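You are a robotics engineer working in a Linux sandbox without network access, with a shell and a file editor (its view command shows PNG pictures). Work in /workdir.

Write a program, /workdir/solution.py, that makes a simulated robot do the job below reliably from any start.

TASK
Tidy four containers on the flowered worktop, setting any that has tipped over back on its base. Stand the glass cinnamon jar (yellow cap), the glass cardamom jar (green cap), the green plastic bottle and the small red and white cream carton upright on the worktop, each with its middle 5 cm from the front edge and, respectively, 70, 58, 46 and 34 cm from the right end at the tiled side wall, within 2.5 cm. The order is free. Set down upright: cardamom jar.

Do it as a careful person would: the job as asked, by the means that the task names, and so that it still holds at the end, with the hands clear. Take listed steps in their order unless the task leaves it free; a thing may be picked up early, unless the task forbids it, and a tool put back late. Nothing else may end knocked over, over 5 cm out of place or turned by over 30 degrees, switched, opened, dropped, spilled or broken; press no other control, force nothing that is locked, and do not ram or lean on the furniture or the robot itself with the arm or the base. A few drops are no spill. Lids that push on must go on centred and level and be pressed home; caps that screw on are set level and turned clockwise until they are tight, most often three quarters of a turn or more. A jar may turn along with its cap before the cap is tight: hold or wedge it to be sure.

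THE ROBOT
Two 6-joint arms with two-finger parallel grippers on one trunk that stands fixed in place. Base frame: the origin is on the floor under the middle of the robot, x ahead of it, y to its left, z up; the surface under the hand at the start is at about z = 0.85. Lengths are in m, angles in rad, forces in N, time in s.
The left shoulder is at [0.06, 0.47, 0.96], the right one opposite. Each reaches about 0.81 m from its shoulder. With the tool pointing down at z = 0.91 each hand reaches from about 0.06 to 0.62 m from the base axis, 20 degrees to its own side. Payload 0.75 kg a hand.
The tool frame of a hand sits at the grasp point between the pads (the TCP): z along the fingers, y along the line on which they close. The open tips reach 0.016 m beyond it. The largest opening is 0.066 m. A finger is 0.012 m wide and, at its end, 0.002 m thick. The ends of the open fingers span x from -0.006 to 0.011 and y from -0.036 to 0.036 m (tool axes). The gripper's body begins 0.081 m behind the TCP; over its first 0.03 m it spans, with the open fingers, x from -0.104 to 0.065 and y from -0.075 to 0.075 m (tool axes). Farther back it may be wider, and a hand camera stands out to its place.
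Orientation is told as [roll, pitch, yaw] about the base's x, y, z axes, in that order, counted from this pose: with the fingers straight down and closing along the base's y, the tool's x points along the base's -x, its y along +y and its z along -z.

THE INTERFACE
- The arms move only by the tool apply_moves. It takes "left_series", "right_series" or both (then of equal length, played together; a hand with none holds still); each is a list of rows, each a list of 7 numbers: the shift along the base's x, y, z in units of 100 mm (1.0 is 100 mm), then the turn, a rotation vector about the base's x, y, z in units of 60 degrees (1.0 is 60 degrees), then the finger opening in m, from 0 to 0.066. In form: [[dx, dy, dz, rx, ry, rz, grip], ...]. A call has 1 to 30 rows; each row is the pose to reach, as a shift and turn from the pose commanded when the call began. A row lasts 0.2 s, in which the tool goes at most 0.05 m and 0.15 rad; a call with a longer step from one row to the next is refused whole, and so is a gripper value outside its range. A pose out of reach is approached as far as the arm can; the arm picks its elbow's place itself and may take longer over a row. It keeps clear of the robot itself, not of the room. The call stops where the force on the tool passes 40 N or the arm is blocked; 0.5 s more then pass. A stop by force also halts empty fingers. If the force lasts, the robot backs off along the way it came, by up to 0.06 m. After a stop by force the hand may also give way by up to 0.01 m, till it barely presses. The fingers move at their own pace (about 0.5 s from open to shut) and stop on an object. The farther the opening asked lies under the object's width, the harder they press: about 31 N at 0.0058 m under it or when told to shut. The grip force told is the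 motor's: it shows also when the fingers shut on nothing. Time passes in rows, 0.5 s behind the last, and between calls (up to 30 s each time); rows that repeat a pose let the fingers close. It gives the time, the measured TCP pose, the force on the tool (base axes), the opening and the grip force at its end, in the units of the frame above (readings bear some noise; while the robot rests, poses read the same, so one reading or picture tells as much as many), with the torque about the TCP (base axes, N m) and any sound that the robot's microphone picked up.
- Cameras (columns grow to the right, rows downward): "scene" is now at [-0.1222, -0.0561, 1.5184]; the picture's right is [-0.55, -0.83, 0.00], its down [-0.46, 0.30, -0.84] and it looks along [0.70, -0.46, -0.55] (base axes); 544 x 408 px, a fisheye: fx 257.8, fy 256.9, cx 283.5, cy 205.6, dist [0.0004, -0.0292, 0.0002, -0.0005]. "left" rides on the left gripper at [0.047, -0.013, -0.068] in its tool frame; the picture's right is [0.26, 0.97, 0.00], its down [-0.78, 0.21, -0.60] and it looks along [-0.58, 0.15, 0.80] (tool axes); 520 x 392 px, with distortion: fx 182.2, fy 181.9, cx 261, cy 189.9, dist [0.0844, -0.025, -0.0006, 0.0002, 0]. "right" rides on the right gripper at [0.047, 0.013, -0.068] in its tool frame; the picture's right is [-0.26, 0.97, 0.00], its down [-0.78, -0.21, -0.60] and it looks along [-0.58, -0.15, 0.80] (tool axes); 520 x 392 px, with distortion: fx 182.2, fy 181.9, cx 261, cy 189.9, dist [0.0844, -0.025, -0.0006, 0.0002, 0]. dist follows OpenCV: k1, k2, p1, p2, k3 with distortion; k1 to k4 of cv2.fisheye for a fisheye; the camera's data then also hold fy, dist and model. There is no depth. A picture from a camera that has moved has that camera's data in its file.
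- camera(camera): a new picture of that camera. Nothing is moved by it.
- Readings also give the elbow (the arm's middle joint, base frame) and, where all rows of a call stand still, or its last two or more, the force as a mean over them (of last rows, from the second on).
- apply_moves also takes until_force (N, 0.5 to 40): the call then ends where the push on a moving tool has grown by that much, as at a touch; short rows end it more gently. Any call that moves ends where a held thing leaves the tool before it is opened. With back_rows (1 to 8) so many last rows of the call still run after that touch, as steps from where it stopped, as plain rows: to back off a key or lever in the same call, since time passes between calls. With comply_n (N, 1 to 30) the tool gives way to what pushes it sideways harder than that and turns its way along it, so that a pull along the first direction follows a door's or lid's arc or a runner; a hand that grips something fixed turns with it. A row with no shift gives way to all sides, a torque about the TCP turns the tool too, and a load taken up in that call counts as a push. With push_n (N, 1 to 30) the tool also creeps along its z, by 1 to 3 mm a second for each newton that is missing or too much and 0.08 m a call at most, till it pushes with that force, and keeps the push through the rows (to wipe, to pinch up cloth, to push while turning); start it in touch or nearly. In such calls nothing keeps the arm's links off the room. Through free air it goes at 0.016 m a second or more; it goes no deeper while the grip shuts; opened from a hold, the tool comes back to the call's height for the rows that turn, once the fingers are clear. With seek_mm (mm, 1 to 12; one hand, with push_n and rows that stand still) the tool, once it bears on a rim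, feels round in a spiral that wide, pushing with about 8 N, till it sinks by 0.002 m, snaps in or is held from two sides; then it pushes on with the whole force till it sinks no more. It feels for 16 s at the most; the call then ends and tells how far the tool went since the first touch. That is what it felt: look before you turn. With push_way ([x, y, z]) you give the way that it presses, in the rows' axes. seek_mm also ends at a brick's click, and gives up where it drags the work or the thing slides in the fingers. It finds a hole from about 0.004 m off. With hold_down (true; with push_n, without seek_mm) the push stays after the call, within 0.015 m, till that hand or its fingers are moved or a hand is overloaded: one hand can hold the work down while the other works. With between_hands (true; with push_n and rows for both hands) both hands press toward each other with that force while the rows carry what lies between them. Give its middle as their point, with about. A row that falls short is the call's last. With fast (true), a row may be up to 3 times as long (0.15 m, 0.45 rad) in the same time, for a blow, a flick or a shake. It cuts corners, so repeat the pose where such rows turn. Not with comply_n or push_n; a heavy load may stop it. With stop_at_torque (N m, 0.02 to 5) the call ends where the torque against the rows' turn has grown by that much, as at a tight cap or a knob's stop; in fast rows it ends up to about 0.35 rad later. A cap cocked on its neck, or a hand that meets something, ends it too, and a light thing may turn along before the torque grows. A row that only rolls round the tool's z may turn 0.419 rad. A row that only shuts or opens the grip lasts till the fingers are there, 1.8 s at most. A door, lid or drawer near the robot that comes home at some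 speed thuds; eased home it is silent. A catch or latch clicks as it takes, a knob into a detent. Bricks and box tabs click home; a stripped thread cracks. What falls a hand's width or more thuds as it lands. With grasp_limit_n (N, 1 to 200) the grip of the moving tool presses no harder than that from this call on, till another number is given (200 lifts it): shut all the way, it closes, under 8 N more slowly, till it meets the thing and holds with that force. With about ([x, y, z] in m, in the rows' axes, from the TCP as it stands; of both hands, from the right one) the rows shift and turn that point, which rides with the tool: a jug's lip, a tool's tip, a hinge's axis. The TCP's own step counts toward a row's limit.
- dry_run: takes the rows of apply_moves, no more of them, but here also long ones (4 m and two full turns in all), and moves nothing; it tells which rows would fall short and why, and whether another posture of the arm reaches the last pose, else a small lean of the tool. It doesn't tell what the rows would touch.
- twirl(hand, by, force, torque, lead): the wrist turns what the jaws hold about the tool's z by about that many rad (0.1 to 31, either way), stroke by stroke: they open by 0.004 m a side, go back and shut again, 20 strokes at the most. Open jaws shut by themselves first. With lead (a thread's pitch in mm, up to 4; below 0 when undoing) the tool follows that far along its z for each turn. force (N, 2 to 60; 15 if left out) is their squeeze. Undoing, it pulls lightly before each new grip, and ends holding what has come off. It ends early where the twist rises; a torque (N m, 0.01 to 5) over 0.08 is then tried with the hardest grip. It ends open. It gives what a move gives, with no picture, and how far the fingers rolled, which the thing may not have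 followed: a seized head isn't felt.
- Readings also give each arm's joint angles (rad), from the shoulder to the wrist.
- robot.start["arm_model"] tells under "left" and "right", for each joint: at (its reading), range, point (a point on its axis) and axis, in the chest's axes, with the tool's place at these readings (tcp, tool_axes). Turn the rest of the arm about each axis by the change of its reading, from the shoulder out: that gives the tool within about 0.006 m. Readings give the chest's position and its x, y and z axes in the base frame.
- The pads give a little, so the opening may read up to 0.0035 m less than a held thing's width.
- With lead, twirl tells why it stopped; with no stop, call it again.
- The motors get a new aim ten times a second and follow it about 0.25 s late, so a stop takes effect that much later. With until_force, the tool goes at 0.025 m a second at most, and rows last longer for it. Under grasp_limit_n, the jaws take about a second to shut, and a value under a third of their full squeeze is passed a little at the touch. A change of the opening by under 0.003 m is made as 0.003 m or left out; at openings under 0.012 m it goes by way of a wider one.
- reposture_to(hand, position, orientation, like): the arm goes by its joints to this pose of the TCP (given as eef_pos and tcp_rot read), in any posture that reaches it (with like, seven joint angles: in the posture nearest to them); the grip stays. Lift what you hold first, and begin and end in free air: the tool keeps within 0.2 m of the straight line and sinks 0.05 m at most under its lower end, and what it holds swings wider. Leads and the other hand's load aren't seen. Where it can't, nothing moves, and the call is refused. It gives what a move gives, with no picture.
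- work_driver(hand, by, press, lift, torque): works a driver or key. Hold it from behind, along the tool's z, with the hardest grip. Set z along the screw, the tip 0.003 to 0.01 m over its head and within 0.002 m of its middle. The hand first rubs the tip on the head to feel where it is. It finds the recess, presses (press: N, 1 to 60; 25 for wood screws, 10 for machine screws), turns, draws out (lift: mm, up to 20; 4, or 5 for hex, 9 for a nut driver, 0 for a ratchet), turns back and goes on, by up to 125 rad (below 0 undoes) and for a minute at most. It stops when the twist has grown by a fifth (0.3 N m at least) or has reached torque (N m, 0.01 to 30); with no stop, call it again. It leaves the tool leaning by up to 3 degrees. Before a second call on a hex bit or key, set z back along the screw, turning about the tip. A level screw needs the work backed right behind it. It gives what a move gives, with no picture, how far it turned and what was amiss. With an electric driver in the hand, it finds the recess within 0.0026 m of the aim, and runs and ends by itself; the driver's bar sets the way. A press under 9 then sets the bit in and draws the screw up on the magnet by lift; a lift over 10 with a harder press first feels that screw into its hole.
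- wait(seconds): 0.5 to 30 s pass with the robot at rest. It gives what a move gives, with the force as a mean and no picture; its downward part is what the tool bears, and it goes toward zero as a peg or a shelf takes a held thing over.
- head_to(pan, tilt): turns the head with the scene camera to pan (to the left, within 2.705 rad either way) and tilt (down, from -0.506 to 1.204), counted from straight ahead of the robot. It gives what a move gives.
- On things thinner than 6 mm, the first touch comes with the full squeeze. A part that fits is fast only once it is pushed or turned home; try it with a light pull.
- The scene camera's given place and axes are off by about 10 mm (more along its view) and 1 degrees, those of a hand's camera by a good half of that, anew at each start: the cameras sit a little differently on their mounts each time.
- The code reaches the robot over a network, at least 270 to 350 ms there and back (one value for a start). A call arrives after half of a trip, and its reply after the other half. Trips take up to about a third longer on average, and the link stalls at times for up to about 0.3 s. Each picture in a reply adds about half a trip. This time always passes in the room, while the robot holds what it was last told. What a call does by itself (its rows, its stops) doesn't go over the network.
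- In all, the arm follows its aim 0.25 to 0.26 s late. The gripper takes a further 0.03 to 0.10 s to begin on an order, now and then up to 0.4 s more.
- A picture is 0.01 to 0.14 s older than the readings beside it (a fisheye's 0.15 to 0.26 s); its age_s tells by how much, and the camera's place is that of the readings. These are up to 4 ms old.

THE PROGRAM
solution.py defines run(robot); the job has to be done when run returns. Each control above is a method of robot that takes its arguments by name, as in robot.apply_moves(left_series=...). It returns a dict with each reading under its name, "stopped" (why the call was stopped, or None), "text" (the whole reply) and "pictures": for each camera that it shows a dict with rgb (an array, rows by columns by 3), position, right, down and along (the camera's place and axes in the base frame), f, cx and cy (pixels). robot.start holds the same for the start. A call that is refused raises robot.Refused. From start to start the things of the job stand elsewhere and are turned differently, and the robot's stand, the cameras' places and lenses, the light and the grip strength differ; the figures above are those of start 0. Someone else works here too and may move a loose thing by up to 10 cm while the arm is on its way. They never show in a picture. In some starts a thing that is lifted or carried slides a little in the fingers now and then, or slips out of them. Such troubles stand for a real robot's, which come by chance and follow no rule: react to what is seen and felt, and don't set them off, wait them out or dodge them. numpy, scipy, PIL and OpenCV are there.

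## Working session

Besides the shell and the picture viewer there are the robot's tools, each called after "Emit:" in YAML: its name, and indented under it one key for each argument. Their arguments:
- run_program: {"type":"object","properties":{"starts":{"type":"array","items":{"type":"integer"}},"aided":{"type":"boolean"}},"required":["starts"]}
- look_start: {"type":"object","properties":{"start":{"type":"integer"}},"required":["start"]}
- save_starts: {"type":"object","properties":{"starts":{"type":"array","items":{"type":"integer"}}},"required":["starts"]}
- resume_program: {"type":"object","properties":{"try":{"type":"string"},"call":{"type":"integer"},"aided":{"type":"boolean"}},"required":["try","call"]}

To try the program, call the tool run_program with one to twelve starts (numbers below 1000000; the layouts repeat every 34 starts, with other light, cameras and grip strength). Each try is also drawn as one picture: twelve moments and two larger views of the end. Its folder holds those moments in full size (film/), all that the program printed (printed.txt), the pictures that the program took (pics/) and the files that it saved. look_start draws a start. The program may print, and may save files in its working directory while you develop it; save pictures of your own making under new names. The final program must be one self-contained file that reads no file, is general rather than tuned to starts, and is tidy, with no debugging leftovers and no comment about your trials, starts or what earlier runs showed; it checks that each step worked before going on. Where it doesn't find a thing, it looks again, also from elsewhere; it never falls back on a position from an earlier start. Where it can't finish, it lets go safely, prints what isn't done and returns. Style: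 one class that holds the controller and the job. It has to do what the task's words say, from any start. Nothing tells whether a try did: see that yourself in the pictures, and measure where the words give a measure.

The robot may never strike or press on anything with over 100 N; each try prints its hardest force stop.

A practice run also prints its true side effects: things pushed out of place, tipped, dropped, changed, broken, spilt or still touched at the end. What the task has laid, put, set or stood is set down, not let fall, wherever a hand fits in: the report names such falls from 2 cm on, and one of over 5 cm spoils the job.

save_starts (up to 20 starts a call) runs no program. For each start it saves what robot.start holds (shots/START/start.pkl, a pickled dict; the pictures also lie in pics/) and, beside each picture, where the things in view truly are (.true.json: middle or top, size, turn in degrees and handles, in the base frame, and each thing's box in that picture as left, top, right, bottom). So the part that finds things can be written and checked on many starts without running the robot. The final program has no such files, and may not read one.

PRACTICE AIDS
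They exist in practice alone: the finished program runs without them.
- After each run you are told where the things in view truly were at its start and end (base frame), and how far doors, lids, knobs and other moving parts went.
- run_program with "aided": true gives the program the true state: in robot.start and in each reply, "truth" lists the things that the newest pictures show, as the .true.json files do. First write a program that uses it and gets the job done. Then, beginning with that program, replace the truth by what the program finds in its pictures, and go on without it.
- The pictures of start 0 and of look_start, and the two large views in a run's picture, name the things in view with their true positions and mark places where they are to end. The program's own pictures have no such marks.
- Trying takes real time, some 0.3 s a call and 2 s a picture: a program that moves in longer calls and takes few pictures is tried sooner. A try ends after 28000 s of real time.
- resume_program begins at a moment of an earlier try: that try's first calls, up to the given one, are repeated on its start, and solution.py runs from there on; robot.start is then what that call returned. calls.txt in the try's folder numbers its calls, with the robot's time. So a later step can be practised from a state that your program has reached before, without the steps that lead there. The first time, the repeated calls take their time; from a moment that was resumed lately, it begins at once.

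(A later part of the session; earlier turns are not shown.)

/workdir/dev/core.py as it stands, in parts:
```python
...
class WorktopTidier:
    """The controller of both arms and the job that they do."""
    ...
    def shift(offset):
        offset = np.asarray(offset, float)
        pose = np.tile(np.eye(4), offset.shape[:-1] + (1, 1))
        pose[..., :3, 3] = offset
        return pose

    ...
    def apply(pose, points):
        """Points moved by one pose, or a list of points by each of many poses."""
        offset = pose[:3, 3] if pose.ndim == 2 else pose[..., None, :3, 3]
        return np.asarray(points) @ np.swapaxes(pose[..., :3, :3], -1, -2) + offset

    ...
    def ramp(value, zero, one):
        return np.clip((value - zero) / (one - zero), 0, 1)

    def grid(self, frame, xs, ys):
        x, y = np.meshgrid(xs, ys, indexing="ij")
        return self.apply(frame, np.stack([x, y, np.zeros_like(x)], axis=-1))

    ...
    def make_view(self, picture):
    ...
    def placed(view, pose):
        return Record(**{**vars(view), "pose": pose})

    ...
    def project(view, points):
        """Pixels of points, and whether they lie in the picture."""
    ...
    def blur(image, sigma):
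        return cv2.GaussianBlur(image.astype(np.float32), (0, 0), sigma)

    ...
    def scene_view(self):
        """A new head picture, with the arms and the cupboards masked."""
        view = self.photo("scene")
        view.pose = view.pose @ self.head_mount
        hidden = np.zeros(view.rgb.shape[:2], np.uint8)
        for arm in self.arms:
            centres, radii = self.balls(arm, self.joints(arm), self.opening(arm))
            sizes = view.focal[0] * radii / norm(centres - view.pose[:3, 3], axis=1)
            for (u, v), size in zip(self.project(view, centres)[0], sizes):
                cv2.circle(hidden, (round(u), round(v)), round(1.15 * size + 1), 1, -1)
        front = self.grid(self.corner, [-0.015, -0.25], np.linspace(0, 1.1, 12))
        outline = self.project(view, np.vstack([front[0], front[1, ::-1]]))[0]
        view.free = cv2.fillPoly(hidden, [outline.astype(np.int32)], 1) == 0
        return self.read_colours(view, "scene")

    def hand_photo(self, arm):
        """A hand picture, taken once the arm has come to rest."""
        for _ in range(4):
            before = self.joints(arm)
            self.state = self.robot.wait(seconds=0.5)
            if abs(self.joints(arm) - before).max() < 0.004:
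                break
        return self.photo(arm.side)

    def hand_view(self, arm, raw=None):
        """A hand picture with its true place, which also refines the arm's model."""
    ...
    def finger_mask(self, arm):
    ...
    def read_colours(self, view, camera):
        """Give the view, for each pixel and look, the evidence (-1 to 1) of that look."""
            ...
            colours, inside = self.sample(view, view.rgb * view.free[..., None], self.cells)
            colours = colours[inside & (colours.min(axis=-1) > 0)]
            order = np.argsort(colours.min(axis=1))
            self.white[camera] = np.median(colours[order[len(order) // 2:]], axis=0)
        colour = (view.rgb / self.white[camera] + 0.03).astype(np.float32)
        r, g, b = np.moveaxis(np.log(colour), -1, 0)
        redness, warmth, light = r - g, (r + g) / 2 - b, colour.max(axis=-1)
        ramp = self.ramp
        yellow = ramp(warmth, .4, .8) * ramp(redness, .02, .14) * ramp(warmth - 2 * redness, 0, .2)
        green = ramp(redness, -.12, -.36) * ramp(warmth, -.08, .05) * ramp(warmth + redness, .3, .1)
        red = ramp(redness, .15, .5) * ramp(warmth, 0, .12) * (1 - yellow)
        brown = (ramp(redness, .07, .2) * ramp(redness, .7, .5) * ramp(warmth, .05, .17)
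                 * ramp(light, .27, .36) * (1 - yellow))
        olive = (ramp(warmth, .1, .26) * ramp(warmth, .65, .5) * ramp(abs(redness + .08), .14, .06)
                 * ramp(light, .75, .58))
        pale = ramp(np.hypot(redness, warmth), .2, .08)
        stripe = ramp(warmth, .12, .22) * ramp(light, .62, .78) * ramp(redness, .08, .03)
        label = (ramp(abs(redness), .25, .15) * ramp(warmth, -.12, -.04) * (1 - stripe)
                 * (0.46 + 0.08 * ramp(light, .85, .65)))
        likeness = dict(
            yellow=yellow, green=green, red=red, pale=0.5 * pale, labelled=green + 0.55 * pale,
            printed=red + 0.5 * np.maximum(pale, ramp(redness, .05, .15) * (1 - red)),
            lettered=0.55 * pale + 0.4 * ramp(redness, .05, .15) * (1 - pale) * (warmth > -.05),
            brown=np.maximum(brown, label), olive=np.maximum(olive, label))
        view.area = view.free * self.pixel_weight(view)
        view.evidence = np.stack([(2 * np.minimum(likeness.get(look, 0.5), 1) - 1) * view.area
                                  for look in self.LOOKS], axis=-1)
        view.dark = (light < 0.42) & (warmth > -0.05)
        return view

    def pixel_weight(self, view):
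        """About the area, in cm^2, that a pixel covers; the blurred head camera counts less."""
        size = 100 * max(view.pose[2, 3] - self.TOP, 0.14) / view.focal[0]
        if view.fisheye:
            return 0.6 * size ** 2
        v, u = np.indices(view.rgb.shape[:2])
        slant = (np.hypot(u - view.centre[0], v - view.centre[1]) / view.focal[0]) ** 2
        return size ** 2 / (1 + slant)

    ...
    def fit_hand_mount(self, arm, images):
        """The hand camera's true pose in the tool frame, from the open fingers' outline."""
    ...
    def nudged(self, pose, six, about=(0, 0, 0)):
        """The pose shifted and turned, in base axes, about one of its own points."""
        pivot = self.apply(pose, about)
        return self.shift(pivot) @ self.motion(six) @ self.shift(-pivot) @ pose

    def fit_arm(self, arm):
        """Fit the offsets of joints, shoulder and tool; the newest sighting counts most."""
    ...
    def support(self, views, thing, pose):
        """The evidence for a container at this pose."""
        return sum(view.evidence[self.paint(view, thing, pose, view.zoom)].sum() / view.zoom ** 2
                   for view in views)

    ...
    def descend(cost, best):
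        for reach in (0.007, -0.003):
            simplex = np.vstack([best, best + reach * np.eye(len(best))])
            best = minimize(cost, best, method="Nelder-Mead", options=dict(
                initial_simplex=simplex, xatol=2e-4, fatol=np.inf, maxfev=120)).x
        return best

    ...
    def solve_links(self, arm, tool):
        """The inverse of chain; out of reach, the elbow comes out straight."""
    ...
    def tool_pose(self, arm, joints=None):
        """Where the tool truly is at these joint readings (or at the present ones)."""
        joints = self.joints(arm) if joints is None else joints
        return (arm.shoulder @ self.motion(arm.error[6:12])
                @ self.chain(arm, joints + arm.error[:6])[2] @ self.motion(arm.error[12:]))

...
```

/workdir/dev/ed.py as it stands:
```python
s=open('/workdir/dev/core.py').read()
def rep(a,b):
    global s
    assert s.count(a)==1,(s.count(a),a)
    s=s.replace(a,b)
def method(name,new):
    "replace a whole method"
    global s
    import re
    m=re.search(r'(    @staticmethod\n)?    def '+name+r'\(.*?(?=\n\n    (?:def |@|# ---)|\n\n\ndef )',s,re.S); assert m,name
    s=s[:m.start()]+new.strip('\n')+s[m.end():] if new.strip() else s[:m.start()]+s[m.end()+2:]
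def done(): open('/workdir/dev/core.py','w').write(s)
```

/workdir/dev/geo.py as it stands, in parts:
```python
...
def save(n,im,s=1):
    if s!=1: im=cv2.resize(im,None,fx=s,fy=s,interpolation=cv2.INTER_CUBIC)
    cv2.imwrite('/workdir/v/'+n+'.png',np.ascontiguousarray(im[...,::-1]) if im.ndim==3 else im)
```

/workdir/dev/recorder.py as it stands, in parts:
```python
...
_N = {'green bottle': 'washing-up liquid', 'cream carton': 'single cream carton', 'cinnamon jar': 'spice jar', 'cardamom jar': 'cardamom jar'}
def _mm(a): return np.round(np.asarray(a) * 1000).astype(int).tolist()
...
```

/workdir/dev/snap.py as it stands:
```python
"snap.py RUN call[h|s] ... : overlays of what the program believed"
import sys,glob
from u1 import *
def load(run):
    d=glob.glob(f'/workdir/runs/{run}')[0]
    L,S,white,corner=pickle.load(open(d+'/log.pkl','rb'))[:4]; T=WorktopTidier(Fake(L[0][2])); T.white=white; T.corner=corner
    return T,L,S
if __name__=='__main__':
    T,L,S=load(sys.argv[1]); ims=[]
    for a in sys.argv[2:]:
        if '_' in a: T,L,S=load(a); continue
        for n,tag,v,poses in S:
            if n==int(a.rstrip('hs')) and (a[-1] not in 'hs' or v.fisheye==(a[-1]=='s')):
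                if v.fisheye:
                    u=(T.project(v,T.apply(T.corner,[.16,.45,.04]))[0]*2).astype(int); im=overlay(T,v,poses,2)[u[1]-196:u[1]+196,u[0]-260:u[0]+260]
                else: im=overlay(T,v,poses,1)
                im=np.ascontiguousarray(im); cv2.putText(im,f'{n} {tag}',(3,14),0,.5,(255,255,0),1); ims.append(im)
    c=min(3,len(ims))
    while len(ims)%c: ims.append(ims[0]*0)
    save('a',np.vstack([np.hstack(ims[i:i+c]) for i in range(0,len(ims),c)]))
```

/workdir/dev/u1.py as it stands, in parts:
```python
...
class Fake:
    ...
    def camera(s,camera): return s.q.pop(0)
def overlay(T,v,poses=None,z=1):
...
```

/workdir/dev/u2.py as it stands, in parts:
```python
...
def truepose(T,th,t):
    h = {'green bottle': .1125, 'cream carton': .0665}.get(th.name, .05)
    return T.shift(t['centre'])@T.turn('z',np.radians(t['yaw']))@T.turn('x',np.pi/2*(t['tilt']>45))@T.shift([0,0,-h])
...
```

```bash
cd /workdir; for s in 34 20; do echo == $s; grep -v "still_there True" runs/007_start$s/trace.txt | cut -c1-330; done
```

```text
== 34
[2] reach False off [0, 0, -40] z 1.0851 F [-2.8, 3.8, -1.9] 
[13] measure_worktop True [220, -618] 0 mount [2, -6, 15, 0, -1, 12] cpu 4
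[22] hand_view right agree 0.92 d [2, 4, 0, -11, 2, -3] 
[30] survey green [366,-181,875] y-99 t90 (err [0,2,0] y-2 t90) e20 | cream [349,-281,878] y-119 t90 (err [-2,1,0] y-1 t91) e8 | cinnamon [359,103,871] y-89 t90 (err [-2,1,-1] y1 t90) e6 | cardamom [359,-52,871] y-92 t90 (err [-1,0,-1] y-2 t90) e7 cpu 7
[30] next_move cinnamon jar left cost 0.11 spot [270, 82] lean 45 t=61.9 
[42] set_grip 0.0409 32.9 N 
[47] check_hold cinnamon [269,85,912] y-74 t1 (err [-1,1,0] y75 t1) e136 e7 tcp in thing [4, 4, 59] lean 44 w 0.0409 
[53] set_grip 0.066 0.0 N 
[56] survey cinnamon [270,80,900] y-2 t0 (err [-1,0,0] y-34 t0) e5 
[56] next_move cardamom jar right cost 0.21 spot [270, -38] lean 45 t=122.3 
[65] hand_view right agree 0.75 d [0, 0, 0, 0, 0, 0] 
[69] set_grip 0.0422 33.7 N 
[73] hand_view right agree 0.82 d [0, 0, 0, 0, 0, 0] 
[74] check_hold cardamom [258,-33,896] y-118 t28 (err [4,0,-7] y15 t16) e28 e2 tcp in thing [0, 25, 60] lean 72 w 0.0406 
[74] carry FAILED 
[79] set_grip 0.0657 0.2 N 
[96] survey cardamom [268,-35,900] y-10 t0 (err [0,2,0] y-52 t0) e7 cpu 6
[96] next_move green bottle right cost 0.63 spot [270, -158] lean 45 t=207.5 
[100] hand_view right agree 0.76 d [0, 0, 0, 0, 0, 0] 
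[105] hand_view right agree 0.47 d [0, 0, 0, 0, 0, 0] 
[108] set_grip 0.0301 32.9 N 
[112] hand_view right agree 0.80 d [0, 0, 0, 0, 0, 0] 
[113] check_hold green [256,-151,967] y-128 t11 (err [-2,1,0] y4 t10) e1 e31 tcp in thing [0, 5, 204] lean 34 w 0.0301 
[116] hand_view right agree 0.79 d [0, 0, 0, 0, 0, 0] 
[117] check_hold green [275,-158,974] y-129 t2 (err [-1,0,-1] y6 t2) e-2 e23 tcp in thing [-1, 4, 205] lean 36 w 0.0301 
[123] set_grip 0.066 0.0 N 
[126] survey green [271,-157,962] y-136 t0 (err [-1,1,-1] y-1 t0) e24 
[126] next_move cream carton right cost 1.27 spot [270, -278] lean 75 t=274.3 
[137] set_grip 0.0542 10.3 N 
[141] hand_view right agree 0.85 d [-15, -29, -4, -71, -119, -15] 
[142] check_hold cream [252,-303,916] y-149 t4 (err [-12,-26,-7] y-0 t8) e112 e1 tcp in thing [-28, -11, 94] lean 73 w 0.0539 
[149] set_grip 0.066 0.4 N 
[167] survey cream [276,-249,916] y38 t0 (err [0,1,0] y1 t0) e10 cpu 6
[167] next_move cream carton right cost 0.23 spot [270, -278] lean 20 t=366.1 
[178] set_grip 0.0542 10.2 N 
[181] hand_view right agree 0.00 d [0, 0, 0, 0, 0, 0] 
[182] check_hold cream [270,-278,914] y39 t3 (err [2,-3,-4] y3 t5) e137 e7 tcp in thing [0, -5, 104] lean 23 w 0.0549 
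[199] set_grip 0.0654 0.1 N 
[202] survey cream [269,-270,916] y43 t0 (err [0,1,0] y5 t0) e11 
[202] next_move none 
[202] end t 433.9 cpu 36
== 20
[14] measure_worktop True [272, -619] 2 mount [20, 1, -2, -2, -2, -6] cpu 4
[30] survey green [420,-233,875] y-84 t90 (err [-1,1,0] y-1 t90) e19 | cream [482,-306,916] y28 t0 (err [1,0,0] y0 t0) e4 | cinnamon [410,101,871] y-91 t90 (err [-1,-1,-1] y-1 t90) e4 | cardamom [413,-52,871] y-89 t90 (err [3,0,-1] y1 t90) e6 cpu 7
[30] next_move cinnamon jar left cost 0.45 spot [320, 81] lean 45 t=61.0 
[34] hand_view left agree 0.91 d [0, 4, -1, 2, 6, 5] 
[41] set_grip 0.0409 32.8 N 
[45] hand_view left agree 0.93 d [-3, -3, 1, 7, -58, -5] 
[46] check_hold cinnamon [316,80,908] y-60 t3 (err [-5,-4,0] y75 t1) e95 e4 tcp in thing [-1, 9, 58] lean 48 w 0.0409 
[52] set_grip 0.0659 0.0 N 
[70] survey cinnamon [326,83,900] y-6 t0 (err [3,-1,0] y-51 t0) e1 cpu 6
[70] next_move cardamom jar right cost 0.33 spot [320, -39] lean 45 t=151.8 
[74] hand_view right agree 0.85 d [1, 4, -3, 0, -8, -4] 
[79] hand_view right agree 0.78 d [0, 0, 0, 0, 0, 0] 
[84] set_grip 0.0422 33.1 N 
[88] hand_view right agree 0.72 d [0, 0, 0, 0, 0, 0] 
[89] check_hold cardamom [318,-37,905] y-134 t3 (err [3,0,-4] y32 t3) e86 e3 tcp in thing [0, 6, 58] lean 47 w 0.0422 
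[97] set_grip 0.0659 0.1 N 
[100] survey cinnamon [317,88,871] y97 t90 (err [-6,4,-29] y-128 t0) e3 | cardamom [316,-40,900] y59 t0 (err [0,-1,0] y45 t0) e6 
[100] next_move cinnamon jar left cost 0.39 spot [320, 81] lean 65 t=217.9 
[105] still_there False cinnamon [317,88,871] y97 t90 (err [-6,4,-29] y-128 t0) e-43 e4 
[105] pick FAILED 
[107] survey  
[107] next_move cinnamon jar left cost 0.62 spot [320, 81] lean 65 t=234.4 
[112] still_there False cinnamon [317,89,871] y95 t90 (err [-6,5,-29] y-130 t0) e-42 e3 
[112] pick FAILED 
[114] survey  
[114] next_move green bottle right cost 2.47 spot [320, -159] lean 45 t=250.4 cpu 6
[118] hand_view right agree 0.65 d [0, 0, 0, 0, 0, 0] 
[119] still_there False green [421,-234,875] y-84 t90 (err [-27,-59,0] y-1 t90) e-18 e-15 
[119] pick FAILED 
[136] survey green [448,-174,875] y-83 t90 (err [0,1,0] y0 t90) e17 | cinnamon [325,82,900] y-2 t0 (err [2,-2,0] y-47 t0) e1 cpu 6
[136] next_move green bottle right cost 0.65 spot [320, -159] lean 45 t=304.0 
[141] hand_view right agree 0.84 d [-3, -3, -8, -1, -29, 2] 
[146] hand_view right agree 0.83 d [0, 0, 0, 0, 0, 0] 
[149] set_grip 0.03 33.3 N 
[153] hand_view right agree 0.81 d [0, 0, 0, 0, 0, 0] 
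[154] check_hold green [310,-150,961] y-127 t6 (err [5,0,-5] y-4 t9) e149 e26 tcp in thing [2, 6, 210] lean 39 w 0.03 
[162] set_grip 0.0659 0.1 N 
[165] survey green [310,-161,962] y-128 t0 (err [1,-1,0] y-5 t0) e22 | cinnamon [317,89,871] y95 t90 (err [-6,5,-29] y-130 t0) e3 
[165] next_move cream carton right cost 0.18 spot [321, -279] lean 0 t=371.6 
[169] hand_view right agree 0.89 d [2, 4, -1, -14, 21, -6] 
[178] set_grip 0.0543 9.7 N 
[181] hand_view right agree 0.78 d [0, 0, 0, 0, 0, 0] 
[182] check_hold cream [319,-280,923] y31 t1 (err [2,1,-4] y2 t1) e59 e3 tcp in thing [0, 0, 94] lean 1 w 0.0543 
[199] set_grip 0.0655 0.0 N 
[202] survey cream [322,-279,916] y29 t0 (err [-1,0,0] y-1 t0) e7 
[202] next_move cinnamon jar left cost 0.74 spot [320, 81] lean 55 t=439.2 
[207] hand_view left agree 0.83 d [0, 0, 0, 0, 0, 0] 
[208] still_there False cinnamon [316,90,871] y94 t90 (err [-7,6,-29] y-131 t0) e-9 e3 
[208] pick FAILED 
[211] survey  
[211] next_move cinnamon jar left cost 0.79 spot [320, 81] lean 55 t=463.8 
[216] hand_view left agree 0.83 d [0, 0, 0, 0, 0, 0] 
[217] still_there False cinnamon [316,90,871] y94 t90 (err [-7,6,-29] y-131 t0) e-9 e3 
[217] pick FAILED 
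[220] survey  
[220] next_move cinnamon jar left cost 0.57 spot [320, 81] lean 65 t=488.3 
[225] still_there False cinnamon [316,90,871] y94 t90 (err [-7,6,-29] y-131 t0) e-42 e3 
[225] pick FAILED 
[227] survey  
[227] next_move cinnamon jar left cost 1.01 spot [320, 81] lean 75 t=504.0 
[232] still_there False cinnamon [316,90,871] y94 t90 (err [-7,6,-29] y-131 t0) e-27 e3 
[232] pick FAILED 
[234] survey  
[234] next_move cinnamon jar left cost 0.97 spot [320, 81] lean 65 t=519.8 
[239] still_there False cinnamon [316,90,871] y95 t90 (err [-7,6,-29] y-130 t0) e-43 e3 
[239] pick FAILED 
[241] survey  
[241] next_move cinnamon jar left cost 0.57 spot [320, 81] lean 55 t=535.6 
[247] still_there False cinnamon [316,90,871] y95 t90 (err [-7,6,-29] y-130 t0) e-8 e4 
[247] pick FAILED 
[250] survey  
[250] next_move cinnamon jar left cost 0.59 spot [320, 81] lean 75 t=560.0 
[255] still_there False cinnamon [316,90,871] y95 t90 (err [-7,6,-29] y-130 t0) e-25 e3 
[255] pick FAILED 
[257] survey  
[257] next_move cinnamon jar left cost 2.19 spot [320, 81] lean 65 t=575.7 
[262] still_there False cinnamon [316,90,871] y95 t90 (err [-7,6,-29] y-130 t0) e-42 e3 
[262] pick FAILED 
[264] survey  
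[264] next_move cinnamon jar left cost 2.64 spot [320, 81] lean 55 t=591.9 
[269] still_there False cinnamon [316,90,871] y95 t90 (err [-7,6,-29] y-130 t0) e-39 e4 
[269] pick FAILED 
[271] survey  
[271] end t 608.1 cpu 55
```

```bash
cd /workdir; for s in 11 7; do echo == $s; grep -v -e "still_there True" -e "set_grip 0.06" runs/007_start$s/trace.txt | cut -c1-300; done; cd dev; python3 snap.py 007_start34 74 142 182h 007_start20 100
```

```text
== 11
[14] measure_worktop True [271, -668] 0 mount [0, 0, 11, -2, -10, 14] cpu 4
[29] hand_view left agree 0.95 d [-2, -6, 1, 12, -5, 1] 
[30] survey green [429,-290,875] y-90 t90 (err [1,1,0] y-0 t90) e19 | cream [496,-394,916] y36 t0 (err [0,2,0] y13 t0) e4 | cinnamon [411,54,871] y-88 t90 (err [0,2,-1] y2 t90) e5 | cardamom [410,-101,871] y-89 t90 (err [0,1,-1] y1 t90) e6 cpu 7
[30] next_move cinnamon jar left cost 0.55 spot [321, 32] lean 45 t=62.7 
[39] hand_view left agree 0.83 d [0, 0, 0, 0, 0, 0] 
[45] set_grip 0.0413 32.2 N 
[49] hand_view left agree 0.86 d [3, 9, 3, -10, 68, 2] 
[50] check_hold cinnamon [314,28,916] y-42 t22 (err [-7,-4,3] y74 t4) e53 e4 tcp in thing [4, 7, 59] lean 23 w 0.0413 
[53] hand_view left agree 0.86 d [-1, 10, -3, 10, -12, 6] 
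[54] check_hold cinnamon [309,34,896] y-42 t6 (err [-18,-4,-11] y73 t24) e51 e3 tcp in thing [11, 12, 70] lean 17 w 0.0413 
[83] survey cinnamon [308,6,871] y-54 t90 (err [0,2,-1] y1 t90) e5 cpu 5
[83] next_move cinnamon jar right cost 0.71 spot [321, 32] lean 45 t=180.0 
[88] hand_view right agree 0.93 d [0, -3, 5, -2, 15, -2] 
[95] set_grip 0.0409 32.2 N 
[99] hand_view right agree 0.92 d [5, 1, -4, -10, -11, 3] 
[100] check_hold cinnamon [326,32,904] y-144 t4 (err [-1,1,1] y76 t2) e54 e1 tcp in thing [4, 2, 65] lean 48 w 0.0409 
[110] survey cinnamon [323,33,900] y-2 t0 (err [1,1,0] y38 t0) e4 
[110] next_move cardamom jar right cost 0.21 spot [321, -88] lean 45 t=248.2 
[114] hand_view right agree 0.84 d [3, 2, -5, -4, -1, -6] 
[120] hand_view right agree 0.81 d [0, 0, 0, 0, 0, 0] 
[124] set_grip 0.0423 32.1 N 
[128] hand_view right agree 0.00 d [0, 0, 0, 0, 0, 0] 
[129] check_hold cardamom [318,-86,905] y-120 t1 (err [1,2,-4] y31 t2) e108 e6 tcp in thing [0, 7, 63] lean 46 w 0.0423 
[139] survey cardamom [321,-90,900] y0 t0 (err [1,0,0] y-29 t0) e6 
[139] next_move green bottle right cost 0.70 spot [321, -208] lean 45 t=310.7 
[144] hand_view right agree 0.84 d [0, 4, -4, -5, -26, -1] 
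[148] hand_view right agree 0.82 d [0, 0, 0, 0, 0, 0] 
[151] set_grip 0.0301 32.2 N 
[155] hand_view right agree 0.87 d [-2, -14, 5, -12, -15, -8] 
[156] check_hold green [311,-218,970] y-136 t2 (err [-1,-17,-1] y3 t8) e164 e15 tcp in thing [-12, -1, 208] lean 42 w 0.0301 
[180] survey green [316,-181,962] y35 t0 (err [1,0,0] y-6 t0) e22 cpu 6
[180] next_move green bottle right cost 0.17 spot [321, -208] lean 0 t=404.2 
[191] set_grip 0.0301 31.8 N 
[195] check_hold green [321,-213,967] y34 t1 (err [2,0,0] y-7 t1) e92 e24 tcp in thing [1, 1, 208] lean 0 w 0.0301 
[204] survey green [318,-207,962] y38 t0 (err [1,1,0] y-3 t0) e23 
[204] next_move cream carton right cost 0.17 spot [321, -328] lean 0 t=453.6 
[215] set_grip 0.0542 9.5 N 
[219] check_hold cream [320,-331,926] y24 t1 (err [1,1,-4] y1 t0) e104 e3 tcp in thing [1, -3, 93] lean 1 w 0.0542 
[235]   !! apply_moves ['stops so far: 1, the hardest at 41 N', 'stopped in row 3 (right hand): the force on the tool passed its limit at 41 N (the readings are from after the stop); the commanded pose is now the measured one']
[236]   !! apply_moves ['stops so far: 1, the hardest at 41 N']
[237]   !! apply_moves ['stops so far: 1, the hardest at 41 N']
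[238]   !! apply_moves ['stops so far: 1, the hardest at 41 N']
[239] survey cream [320,-324,916] y27 t0 (err [-1,2,0] y3 t0) e6 
[239] next_move none 
[239] end t 519.5 cpu 38
== 7
[2] reach False off [0, 0, -40] z 1.0843 F [1.0, -2.3, 1.9] 
[13] measure_worktop True [273, -618] 2 mount [1, 6, -5, 11, 1, -21] cpu 4
[30] survey green [430,-240,875] y-90 t90 (err [2,1,0] y-0 t90) e19 | cream [511,-375,916] y52 t0 (err [3,-1,0] y-2 t0) e5 | cinnamon [412,103,871] y-93 t90 (err [1,1,-1] y-3 t90) e4 | cardamom [412,-50,871] y-88 t90 (err [2,2,-1] y2 t90) e5 cpu 7
[30] next_move cinnamon jar left cost 0.40 spot [321, 82] lean 45 t=61.9 
[38] hand_view left agree 0.84 d [-3, -4, 3, -2, 16, -2] 
[41] set_grip 0.041 33.6 N 
[45] hand_view left agree 0.86 d [3, 10, 7, 6, 69, 10] 
[46] check_hold cinnamon [322,94,912] y-44 t5 (err [2,6,4] y74 t2) e67 e3 tcp in thing [5, -5, 52] lean 41 w 0.041 
[57] survey cinnamon [325,74,900] y-45 t0 (err [2,0,0] y73 t0) e3 
[57] next_move cardamom jar right cost 0.37 spot [321, -38] lean 45 t=123.7 
[61] hand_view right agree 0.84 d [0, 2, -4, 0, 0, -5] 
[68] hand_view right agree 0.78 d [0, 0, 0, 0, 0, 0] 
[73] set_grip 0.0422 32.9 N 
[77] hand_view right agree 0.77 d [0, 0, 0, 0, 0, 0] 
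[78] check_hold cardamom [318,-35,905] y-134 t1 (err [1,3,-5] y31 t3) e88 e3 tcp in thing [-1, 7, 60] lean 45 w 0.0422 
[90] survey cardamom [321,-39,900] y-133 t0 (err [1,1,0] y33 t0) e6 
[90] next_move green bottle right cost 0.52 spot [321, -158] lean 45 t=194.1 
[94] hand_view right agree 0.83 d [0, 0, 0, 0, 0, 0] 
[102] set_grip 0.03 32.8 N 
[106] hand_view right agree 0.73 d [0, 0, 0, 0, 0, 0] 
[107] check_hold green [310,-150,965] y-135 t10 (err [-1,0,-2] y3 t10) e-2 e28 tcp in thing [-1, 4, 208] lean 34 w 0.03 
[110] hand_view right agree 0.75 d [0, 0, 0, 0, 0, 0] 
[111] check_hold green [322,-159,974] y-135 t1 (err [-2,-1,0] y4 t0) e-3 e22 tcp in thing [-3, 4, 206] lean 34 w 0.03 
[120] survey green [324,-155,962] y-139 t0 (err [1,0,0] y-1 t0) e22 
[120] next_move cream carton right cost 0.17 spot [322, -278] lean 0 t=255.3 
[134] set_grip 0.0541 9.6 N 
[137] hand_view right agree 0.78 d [0, 0, 0, 0, 0, 0] 
[138] check_hold cream [334,-288,913] y55 t1 (err [1,-1,-4] y-12 t1) e58 e5 tcp in thing [1, 15, 104] lean 1 w 0.0534 
[150] survey cream [324,-277,916] y63 t0 (err [2,0,0] y-4 t0) e9 
[150] next_move none 
[150] end t 315.0 cpu 24
```

View /workdir/v/a.png

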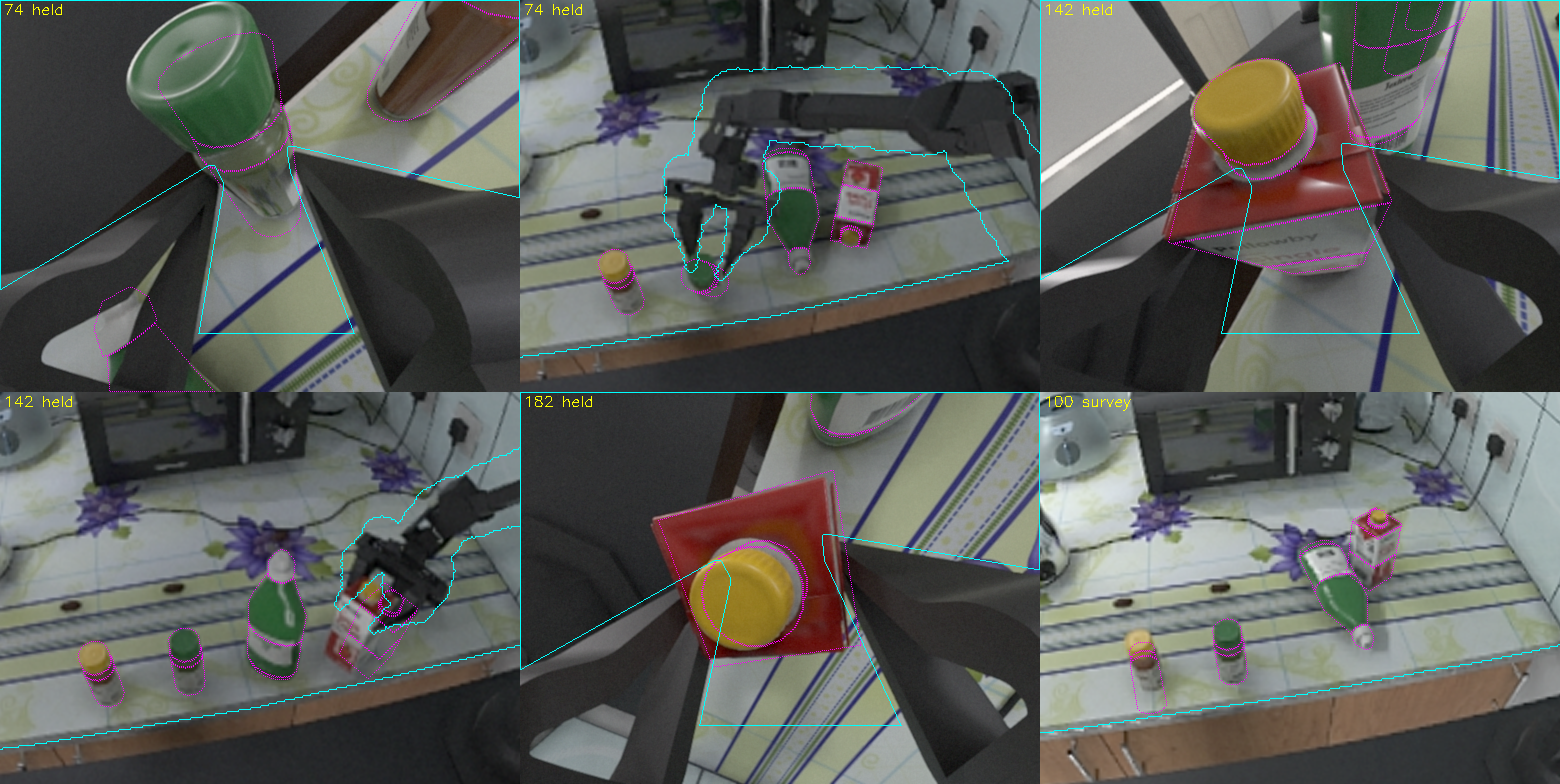

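```bash
cd /workdir/dev; cat > calls.py <<'E'
from snap import *
T,L,S=load(sys.argv[1])
for i in range(int(sys.argv[2]),int(sys.argv[3])+1):
    n,k,o=L[i]
    for s in ('left','right'):
        if s+'_series' in k: print(i,s[0],len(k[s+'_series']),np.round(np.array(k[s+'_series'][-1][:3])*100,1),o[s+'_eef_pos'],o[s+'_ft_force'],o[s+'_gripper_width'],o[s+'_gripper_force'])
E
python3 calls.py 007_start11 215 236; python3 snap.py 007_start11 50 54h 156h 007_start7 138; python3 - <<'E'
from snap import *
T,L,S=load('007_start20')
for n,tag,v,poses in S:
    if n==100:
        u=T.project(v,np.array([.323,.084,.953]))[0].round().astype(int); col=np.log(v.rgb[u[1]-6:u[1]+10:2,u[0]]/T.white['scene']+.03)
        print(np.c_[col[:,0]-col[:,1],col[:,:2].mean(-1)-col[:,2],np.exp(col.max(-1))].round(2).tolist(), T.white)
E
```

```text
215 r 4 [0. 0. 0.] [0.4958, -0.3973, 0.939] [-9.0, -0.8, 2.6] 0.0542 9.5
216 r 19 [-179.6   71.9   19.8] [0.3163, -0.3284, 0.9539] [11.9, 5.3, -1.4] 0.0542 9.9
220 r 6 [ 5.8  4.  -3. ] [0.3174, -0.3245, 0.954] [-10.5, -5.0, -3.8] 0.0542 9.1
221 r 7 [ -4.1  -2.1 -13.3] [0.3174, -0.3253, 0.9441] [-2.6, -0.3, -0.9] 0.0542 9.6
222 r 3 [ 0.  0. -3.] [0.3177, -0.3252, 0.9415] [0.9, 1.4, 4.2] 0.0542 9.7
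223 r 3 [ 0.  0. -3.] [0.3177, -0.3246, 0.9402] [0.5, 1.0, 9.3] 0.0542 9.7
224 r 3 [ 0.  0. -3.] [0.3182, -0.3239, 0.9395] [-0.7, -1.7, 16.2] 0.0542 10.5
225 r 3 [ 0.  0. -3.] [0.319, -0.3237, 0.9374] [-1.0, -2.4, 16.8] 0.0542 9.8
226 r 3 [ 0.  0. -3.] [0.3191, -0.3235, 0.9352] [-1.2, -0.2, 17.3] 0.0542 10.2
227 r 3 [ 0.  0. -3.] [0.3192, -0.3237, 0.9315] [0.2, -0.1, 17.9] 0.0542 10.4
228 r 3 [ 0.  0. -3.] [0.3195, -0.3236, 0.9304] [0.9, -1.0, 17.9] 0.0542 10.4
229 r 3 [ 0.  0. -3.] [0.3195, -0.3237, 0.9266] [-0.2, 1.7, 17.9] 0.0542 10.1
230 r 3 [ 0.  0. -3.] [0.3195, -0.3237, 0.9246] [1.8, 0.6, 16.2] 0.0542 10.4
231 r 3 [ 0.  0. -3.] [0.3196, -0.3239, 0.9213] [0.2, 1.4, 17.5] 0.0546 10.3
232 r 3 [ 0.  0. -3.] [0.3198, -0.3241, 0.9179] [-1.0, 0.3, 16.9] 0.0546 10.7
233 r 3 [ 0.  0. -3.] [0.3199, -0.3243, 0.915] [0.9, 0.3, 19.5] 0.0546 10.7
234 r 3 [ 0.  0. -3.] [0.3201, -0.3244, 0.9148] [-1.3, -1.0, 28.7] 0.0549 11.5
235 r 3 [ 0.  0. -3.] [0.32, -0.3243, 0.9151] [-1.7, -0.1, 1.0] 0.0546 10.8
236 r 4 [0. 0. 0.] [0.32, -0.3243, 0.9152] [-2.7, 1.3, -0.8] 0.0655 0.1
[[0.05, 0.09, 0.9], [0.17, 0.45, 1.15], [0.19, 0.49, 1.26], [0.21, 0.63, 1.12], [0.19, 0.54, 1.19], [0.2, 0.62, 1.16], [0.27, 1.17, 0.84], [0.26, 0.91, 0.83]] {'scene': array([155., 164., 155.]), 'right': array([170., 183., 177.]), 'left': array([202., 206., 191.])}
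```

View /workdir/v/a.png

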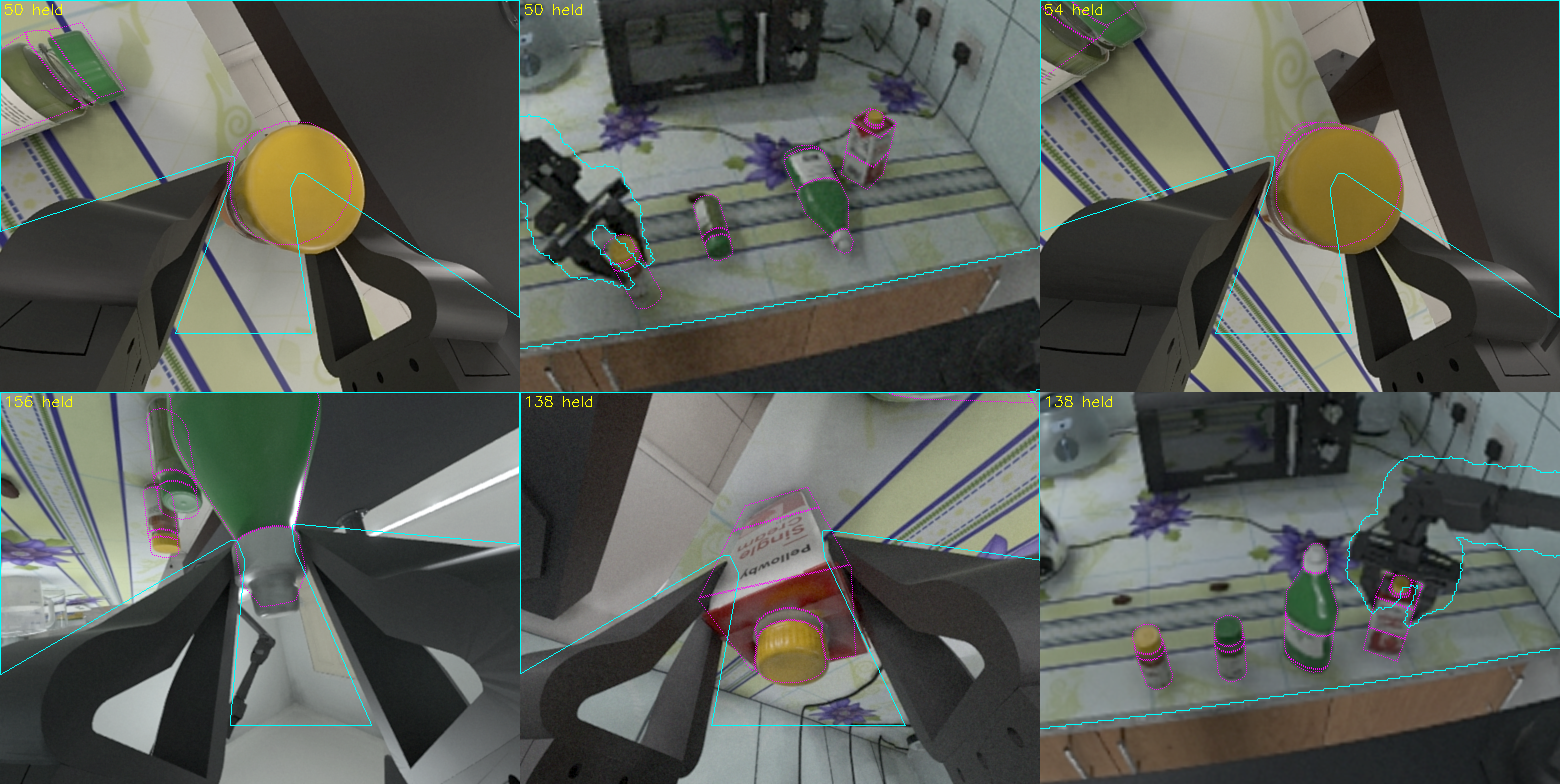

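```bash
cd /workdir/dev; cat > u5.py <<'E'
from snap import *
from u2 import truepose
exec(open('recorder.py').read())
for run in ('007_start34','007_start20','007_start11','007_start7'):
    T,L,S=load(run); T.cells = T.grid(T.corner, np.arange(0, 0.49, T.CELL), np.arange(0, 1.15, T.CELL))
    pics={id(p['rgb']):(i,s,p) for i,(n,k,o) in enumerate(L) for s,p in o['pictures'].items()}
    def state(i):
        while L[i][0]=='camera': i-=1
        return L[i][2]
    for arm in T.arms:
        V=[(n,tag,v,poses)+pics[id(v.rgb)] for n,tag,v,poses in S if pics[id(v.rgb)][1]==arm.side]
        T.state=state(V[0][4]); arm.mount=T.fit_hand_mount(arm,[arm.camera.rgb,V[0][2].rgb,V[1][2].rgb])
        for j,(n,tag,v,poses,i,s,p) in enumerate(V):
            q=T.solve_links(arm,inv(arm.shoulder)@T.make_view(p).pose@inv(arm.camera.pose))
            if j<2: arm.sightings.append((q,v.pose@inv(arm.mount))); T.fit_arm(arm); continue
            if tag!='near' or V[j-1][1]!='near' or n-V[j-1][0]>6: continue
            tr={t['name']:t for m in range(i+2) for t in L[m][2].get('truth') or []}
            th=min(T.things,key=lambda t:norm(T.apply(truepose(T,t,tr[_N[t.name]]),[0,0,t.grip_at])-T.tool_pose(arm,q)[:3,3])); P=truepose(T,th,tr[_N[th.name]]); out=[]
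            for pose in (T.tool_pose(arm,q)@arm.mount,v.pose):
                w=T.read_colours(T.placed(v,pose),arm.side); out.append(_mm(T.descend(lambda x:-T.support([w],th,T.shift(x)@P),np.zeros(3))))
            print(run[4:],n,arm.side[0],th.name[:5],'model',out[0],'registered',out[1])
E
python3 u5.py
```

```text
start34 66 r carda model [6, 0, -1] registered [5, 2, -5]
start34 106 r green model [19, -3, -5] registered [17, -1, -6]
start34 135 r cream model [3, -3, -9] registered [3, -1, -9]
start34 176 r cream model [-1, -1, -5] registered [0, 0, -4]
start34 40 l cinna model [4, 1, -3] registered [4, -1, -3]
start20 80 r carda model [3, -3, -1] registered [6, 0, -5]
start20 147 r green model [-4, 1, -5] registered [2, -2, -7]
start20 175 r cream model [-3, -7, -4] registered [1, -2, -4]
start20 39 l cinna model [5, -4, -4] registered [4, 1, -3]
start11 93 r cinna model [0, 0, -5] registered [-2, -4, -2]
start11 121 r carda model [3, 0, -4] registered [5, 2, -4]
start11 149 r green model [3, 1, -6] registered [5, 1, -8]
start11 189 r green model [1, 1, -3] registered [0, 2, -4]
start11 213 r cream model [0, -3, -4] registered [2, 1, -2]
start11 40 l cinna model [7, 5, -4] registered [6, 1, -5]
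start7 100 r green model [15, 1, -1] registered [15, -1, -5]
start7 131 r cream model [1, -7, -4] registered [4, -1, -5]
start7 39 l cinna model [6, 1, -4] registered [2, -4, 0]
```

```bash
cd /workdir/dev; python3 - <<'E'
from ed import *
method('hand_view','''
    def hand_view(self, arm, photo):
        """A hand picture at the camera's true place, with the fingers masked."""
        view = self.placed(photo, self.tool_pose(arm, photo.joints) @ arm.mount)
        view.free = ~self.finger_mask(arm)
        return self.read_colours(view, arm.side)
''')
rep('''                break
        return self.photo(arm.side)
''','''                break
        photo = self.photo(arm.side)
        photo.joints = self.solve_links(arm, inv(arm.shoulder) @ photo.pose @ inv(arm.camera.pose))
        return photo
''')
rep('''        yellow = ramp(warmth, .4, .8) * ramp(redness, .02, .14) * ramp(warmth - 2 * redness, 0, .2)
''','''        glare = 0.25 * ramp(light, .8, 1.15)
        yellow = (ramp(warmth + glare, .4, .75) * ramp(redness, .02, .14)
                  * ramp(warmth + glare - 2 * redness, 0, .2))
''')
rep('''        view.area = view.free * self.pixel_weight(view)
''','''        # The robot is grey: what is vivid within its mask lies in front of it or beside it.
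        vivid = self.blur((yellow + green + red) * (light > 0.3), 1) > 0.6
        view.area = (view.free | vivid) * self.pixel_weight(view)
''')
rep('''        """A new head picture, with the arms and the cupboards masked."""
''','''        """A new head picture, with the arms masked."""
''')
rep('''        front = self.grid(self.corner, [-0.015, -0.25], np.linspace(0, 1.1, 12))
        outline = self.project(view, np.vstack([front[0], front[1, ::-1]]))[0]
        view.free = cv2.fillPoly(hidden, [outline.astype(np.int32)], 1) == 0
''','''        view.free = hidden == 0
''')
rep('''            return 0.6 * size ** 2
''','''            front = self.grid(self.corner, [-0.015, -0.25], np.linspace(0, 1.1, 12))
            cupboards = self.project(view, np.vstack([front[0], front[1, ::-1]]))[0]
            return cv2.fillPoly(np.full(view.free.shape, 0.6 * size ** 2),
                                [cupboards.astype(np.int32)], 0)
''')
done()
E
cat > u6.py <<'E'
from snap import *
from u2 import truepose
exec(open('recorder.py').read())
C=[]
for run in ('007_start34','007_start20','007_start11','007_start7'):
    T,L,S=load(run); T.cells = None
    pics={id(p['rgb']):(i,s,p) for i,(n,k,o) in enumerate(L) for s,p in o['pictures'].items()}
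    def state(i):
        while L[i][0]=='camera': i-=1
        return L[i][2]
    truth=lambda i:{t['name']:t for m in range(i+2) if L[m][2]['pictures'] for t in L[m][2].get('truth') or []}
    for arm in T.arms:
        V=[(n,tag,v,poses)+pics[id(v.rgb)] for n,tag,v,poses in S if pics[id(v.rgb)][1]==arm.side]
        T.state=state(V[0][4]); arm.mount=T.fit_hand_mount(arm,[arm.camera.rgb,V[0][2].rgb,V[1][2].rgb])
        for j,(n,tag,v,poses,i,s,p) in enumerate(V):
            ph=T.make_view(p); q=ph.joints=T.solve_links(arm,inv(arm.shoulder)@ph.pose@inv(arm.camera.pose))
            if j<2: arm.sightings.append((q,v.pose@inv(arm.mount))); T.fit_arm(arm); continue
            if tag=='near': near=(n,poses)
            if tag!='held': continue
            g=next(m for m in range(near[0],n) if 'grasp_limit_n' in L[m][1]); T.state=L[g][2]; tool=T.tool_pose(arm)
            k=int(np.argmin([norm(T.apply(P,[0,0,t.grip_at])-tool[:3,3]) for t,P in zip(T.things,near[1])])); th=T.things[k]
            h=inv(tool)@near[1][k]; ax=h[:3,2]; flat=ax*[1,0,1]/norm(ax*[1,0,1]); c=[0,0,th.grip_at]
            h=T.nudged(h,np.r_[0,-T.apply(h,c)[1],0,np.cross(ax,flat)],c)
            T.state=state(i); hv=T.hand_view(arm,ph); T.robot.q=[L[n][2]]; sv=T.scene_view()
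            for w in (hv,sv): w.evidence=w.evidence.astype(np.float32)
            C.append((run[9:]+'/%d'%n,k,h,T.tool_pose(arm,q),[hv,sv],truth(i)[_N[th.name]]))
pickle.dump((L[0][2],C),open('holds.pkl','wb'))
E
python3 u6.py; cat > u7.py <<'E'
from snap import *
exec(open('recorder.py').read())
st,C=pickle.load(open('holds.pkl','rb')); T=WorktopTidier(Fake(st)); ims=[]
def fit(th,h,tool,views,stiff,ws):
    def seated(x): return tool@T.nudged(h,x*[1,1,1,15,15,15],[0,0,th.grip_at])
    def cost(x): return norm(x*stiff)-T.support(views[:1],th,seated(x))-ws*T.support(views[1:],th,seated(x))
    starts=0.01*np.array([[x,0,z,0,s,0] for x in (-1,0,1) for z in (-1,0,1,2) for s in range(-4,5)])
    xs=[T.descend(cost,T.descend(cost,s)) for s in [np.zeros(6)]+sorted(starts,key=cost)[:2]]; x=min(xs,key=cost)
    return seated(x),x
for name,k,h,tool,views,t in C:
    th=T.things[k]; hh={0:.1125,1:.0665}.get(k,.05); d=lambda P:'%-13s t%2.0f'%(str(_mm(T.apply(P,[0,0,hh])-t['centre'])).replace(' ',''),np.degrees(np.arccos(P[2,2])))
    s=f"{name:7s}{th.name[:5]} true t{t['tilt']:2d} | nominal {d(tool@h)}"
    for stiff,ws in (([200,600,200,900,400,900],1),([100,400,100,600,250,600],3)):
        P,x=fit(th,h,tool,views,np.array(stiff),ws); s+=' | '+d(P)
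    print(s,_mm(x)); ims.append(overlay(T,views[0],[P if j==k else None for j in range(4)])[:300,110:410])
while len(ims)%5: ims.append(ims[0]*0)
save('a',np.vstack([np.hstack(ims[i:i+5]) for i in range(0,15,5)]))
E
python3 u7.py
```

```text
34/74  carda true t16 | nominal [14,-7,6]     t 1 | [-5,0,-11]    t17 | [-3,-1,-10]   t19 [3, -3, 26, -2, -21, -1]
34/113 green true t10 | nominal [10,-11,-2]   t 1 | [-4,1,-6]     t11 | [-4,1,-6]     t11 [-4, 0, 4, 0, 14, 0]
34/117 green true t 2 | nominal [8,-9,2]      t11 | [-2,0,-9]     t 1 | [-2,0,-10]    t 2 [-7, 0, 7, 0, 11, 0]
34/142 cream true t 8 | nominal [1,0,0]       t 0 | [-2,2,-3]     t 6 | [-2,1,-3]     t 6 [-3, -1, 1, 3, 7, 0]
34/182 cream true t 5 | nominal [2,-6,11]     t 0 | [-2,-4,-5]    t 2 | [-2,-3,-5]    t 2 [0, -2, 16, -3, 0, 2]
34/47  cinna true t 1 | nominal [1,0,1]       t 1 | [0,0,-2]      t 1 | [-1,0,-2]     t 1 [-1, 1, 3, 0, 0, 0]
20/89  carda true t 3 | nominal [-2,-2,-5]    t 1 | [0,-3,-4]     t 1 | [0,-2,-4]     t 1 [0, 1, -1, 0, 2, 0]
20/154 green true t 9 | nominal [12,-8,-3]    t 2 | [-4,8,-7]     t 4 | [-1,15,5]     t 8 [-13, -8, 2, 0, -10, -2]
20/182 cream true t 1 | nominal [-4,-1,1]     t 0 | [-4,-2,-1]    t 1 | [-5,-4,-2]    t 2 [-2, -2, 2, 2, 1, 0]
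20/46  cinna true t 1 | nominal [-1,-4,2]     t 0 | [-2,-4,-2]    t 0 | [-2,-4,-2]    t 1 [-1, 0, 4, 0, 1, 0]
11/100 cinna true t 2 | nominal [1,-1,6]      t 1 | [0,2,1]       t 3 | [1,-1,0]      t 5 [4, 1, 5, 0, 4, 0]
11/129 carda true t 2 | nominal [3,0,0]       t 1 | [2,2,-2]      t 0 | [2,1,-2]      t 1 [-1, 0, 3, 1, 0, 1]
11/156 green true t 8 | nominal [11,-12,-1]   t 2 | [5,-7,-3]     t 3 | [4,-7,-1]     t 6 [2, -1, -2, -1, -8, 1]
11/195 green true t 1 | nominal [1,2,0]       t 1 | [2,0,0]       t 2 | [1,-3,2]      t 4 [-1, 0, -2, 2, -3, 0]
11/219 cream true t 0 | nominal [-1,3,1]      t 0 | [0,0,-1]      t 1 | [-1,-1,-1]    t 1 [-3, -1, 3, 1, -2, 1]
11/50  cinna true t 4 | nominal [2,4,-1]      t 1 | [0,5,-2]      t 3 | [0,4,-2]      t 3 [0, 2, 1, 2, -1, 2]
11/54  cinna true t24 | nominal [2,4,-1]      t23 | [0,6,-4]      t23 | [0,5,-4]      t23 [-1, 2, 2, 1, 0, 1]
7/78   carda true t 3 | nominal [-1,1,-2]     t 1 | [0,0,-5]      t 1 | [0,0,-4]      t 1 [-3, 1, 0, 0, 1, 0]
7/107  green true t10 | nominal [9,-12,-2]    t 0 | [0,1,-7]      t10 | [1,1,-7]      t10 [-5, 1, 3, -3, 12, 0]
7/111  green true t 0 | nominal [8,-12,0]     t10 | [0,0,-6]      t 1 | [0,1,-5]      t 1 [-5, 1, 2, -2, 13, 0]
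7/138  cream true t 1 | nominal [-14,5,10]    t 0 | [-2,-2,-2]    t 2 | [-2,-1,-2]    t 2 [-14, 1, 12, 0, 2, -3]
7/46   cinna true t 2 | nominal [1,0,0]       t 1 | [-2,0,-3]     t 1 | [-2,0,-3]     t 1 [-1, 1, 3, 0, -1, 0]
```

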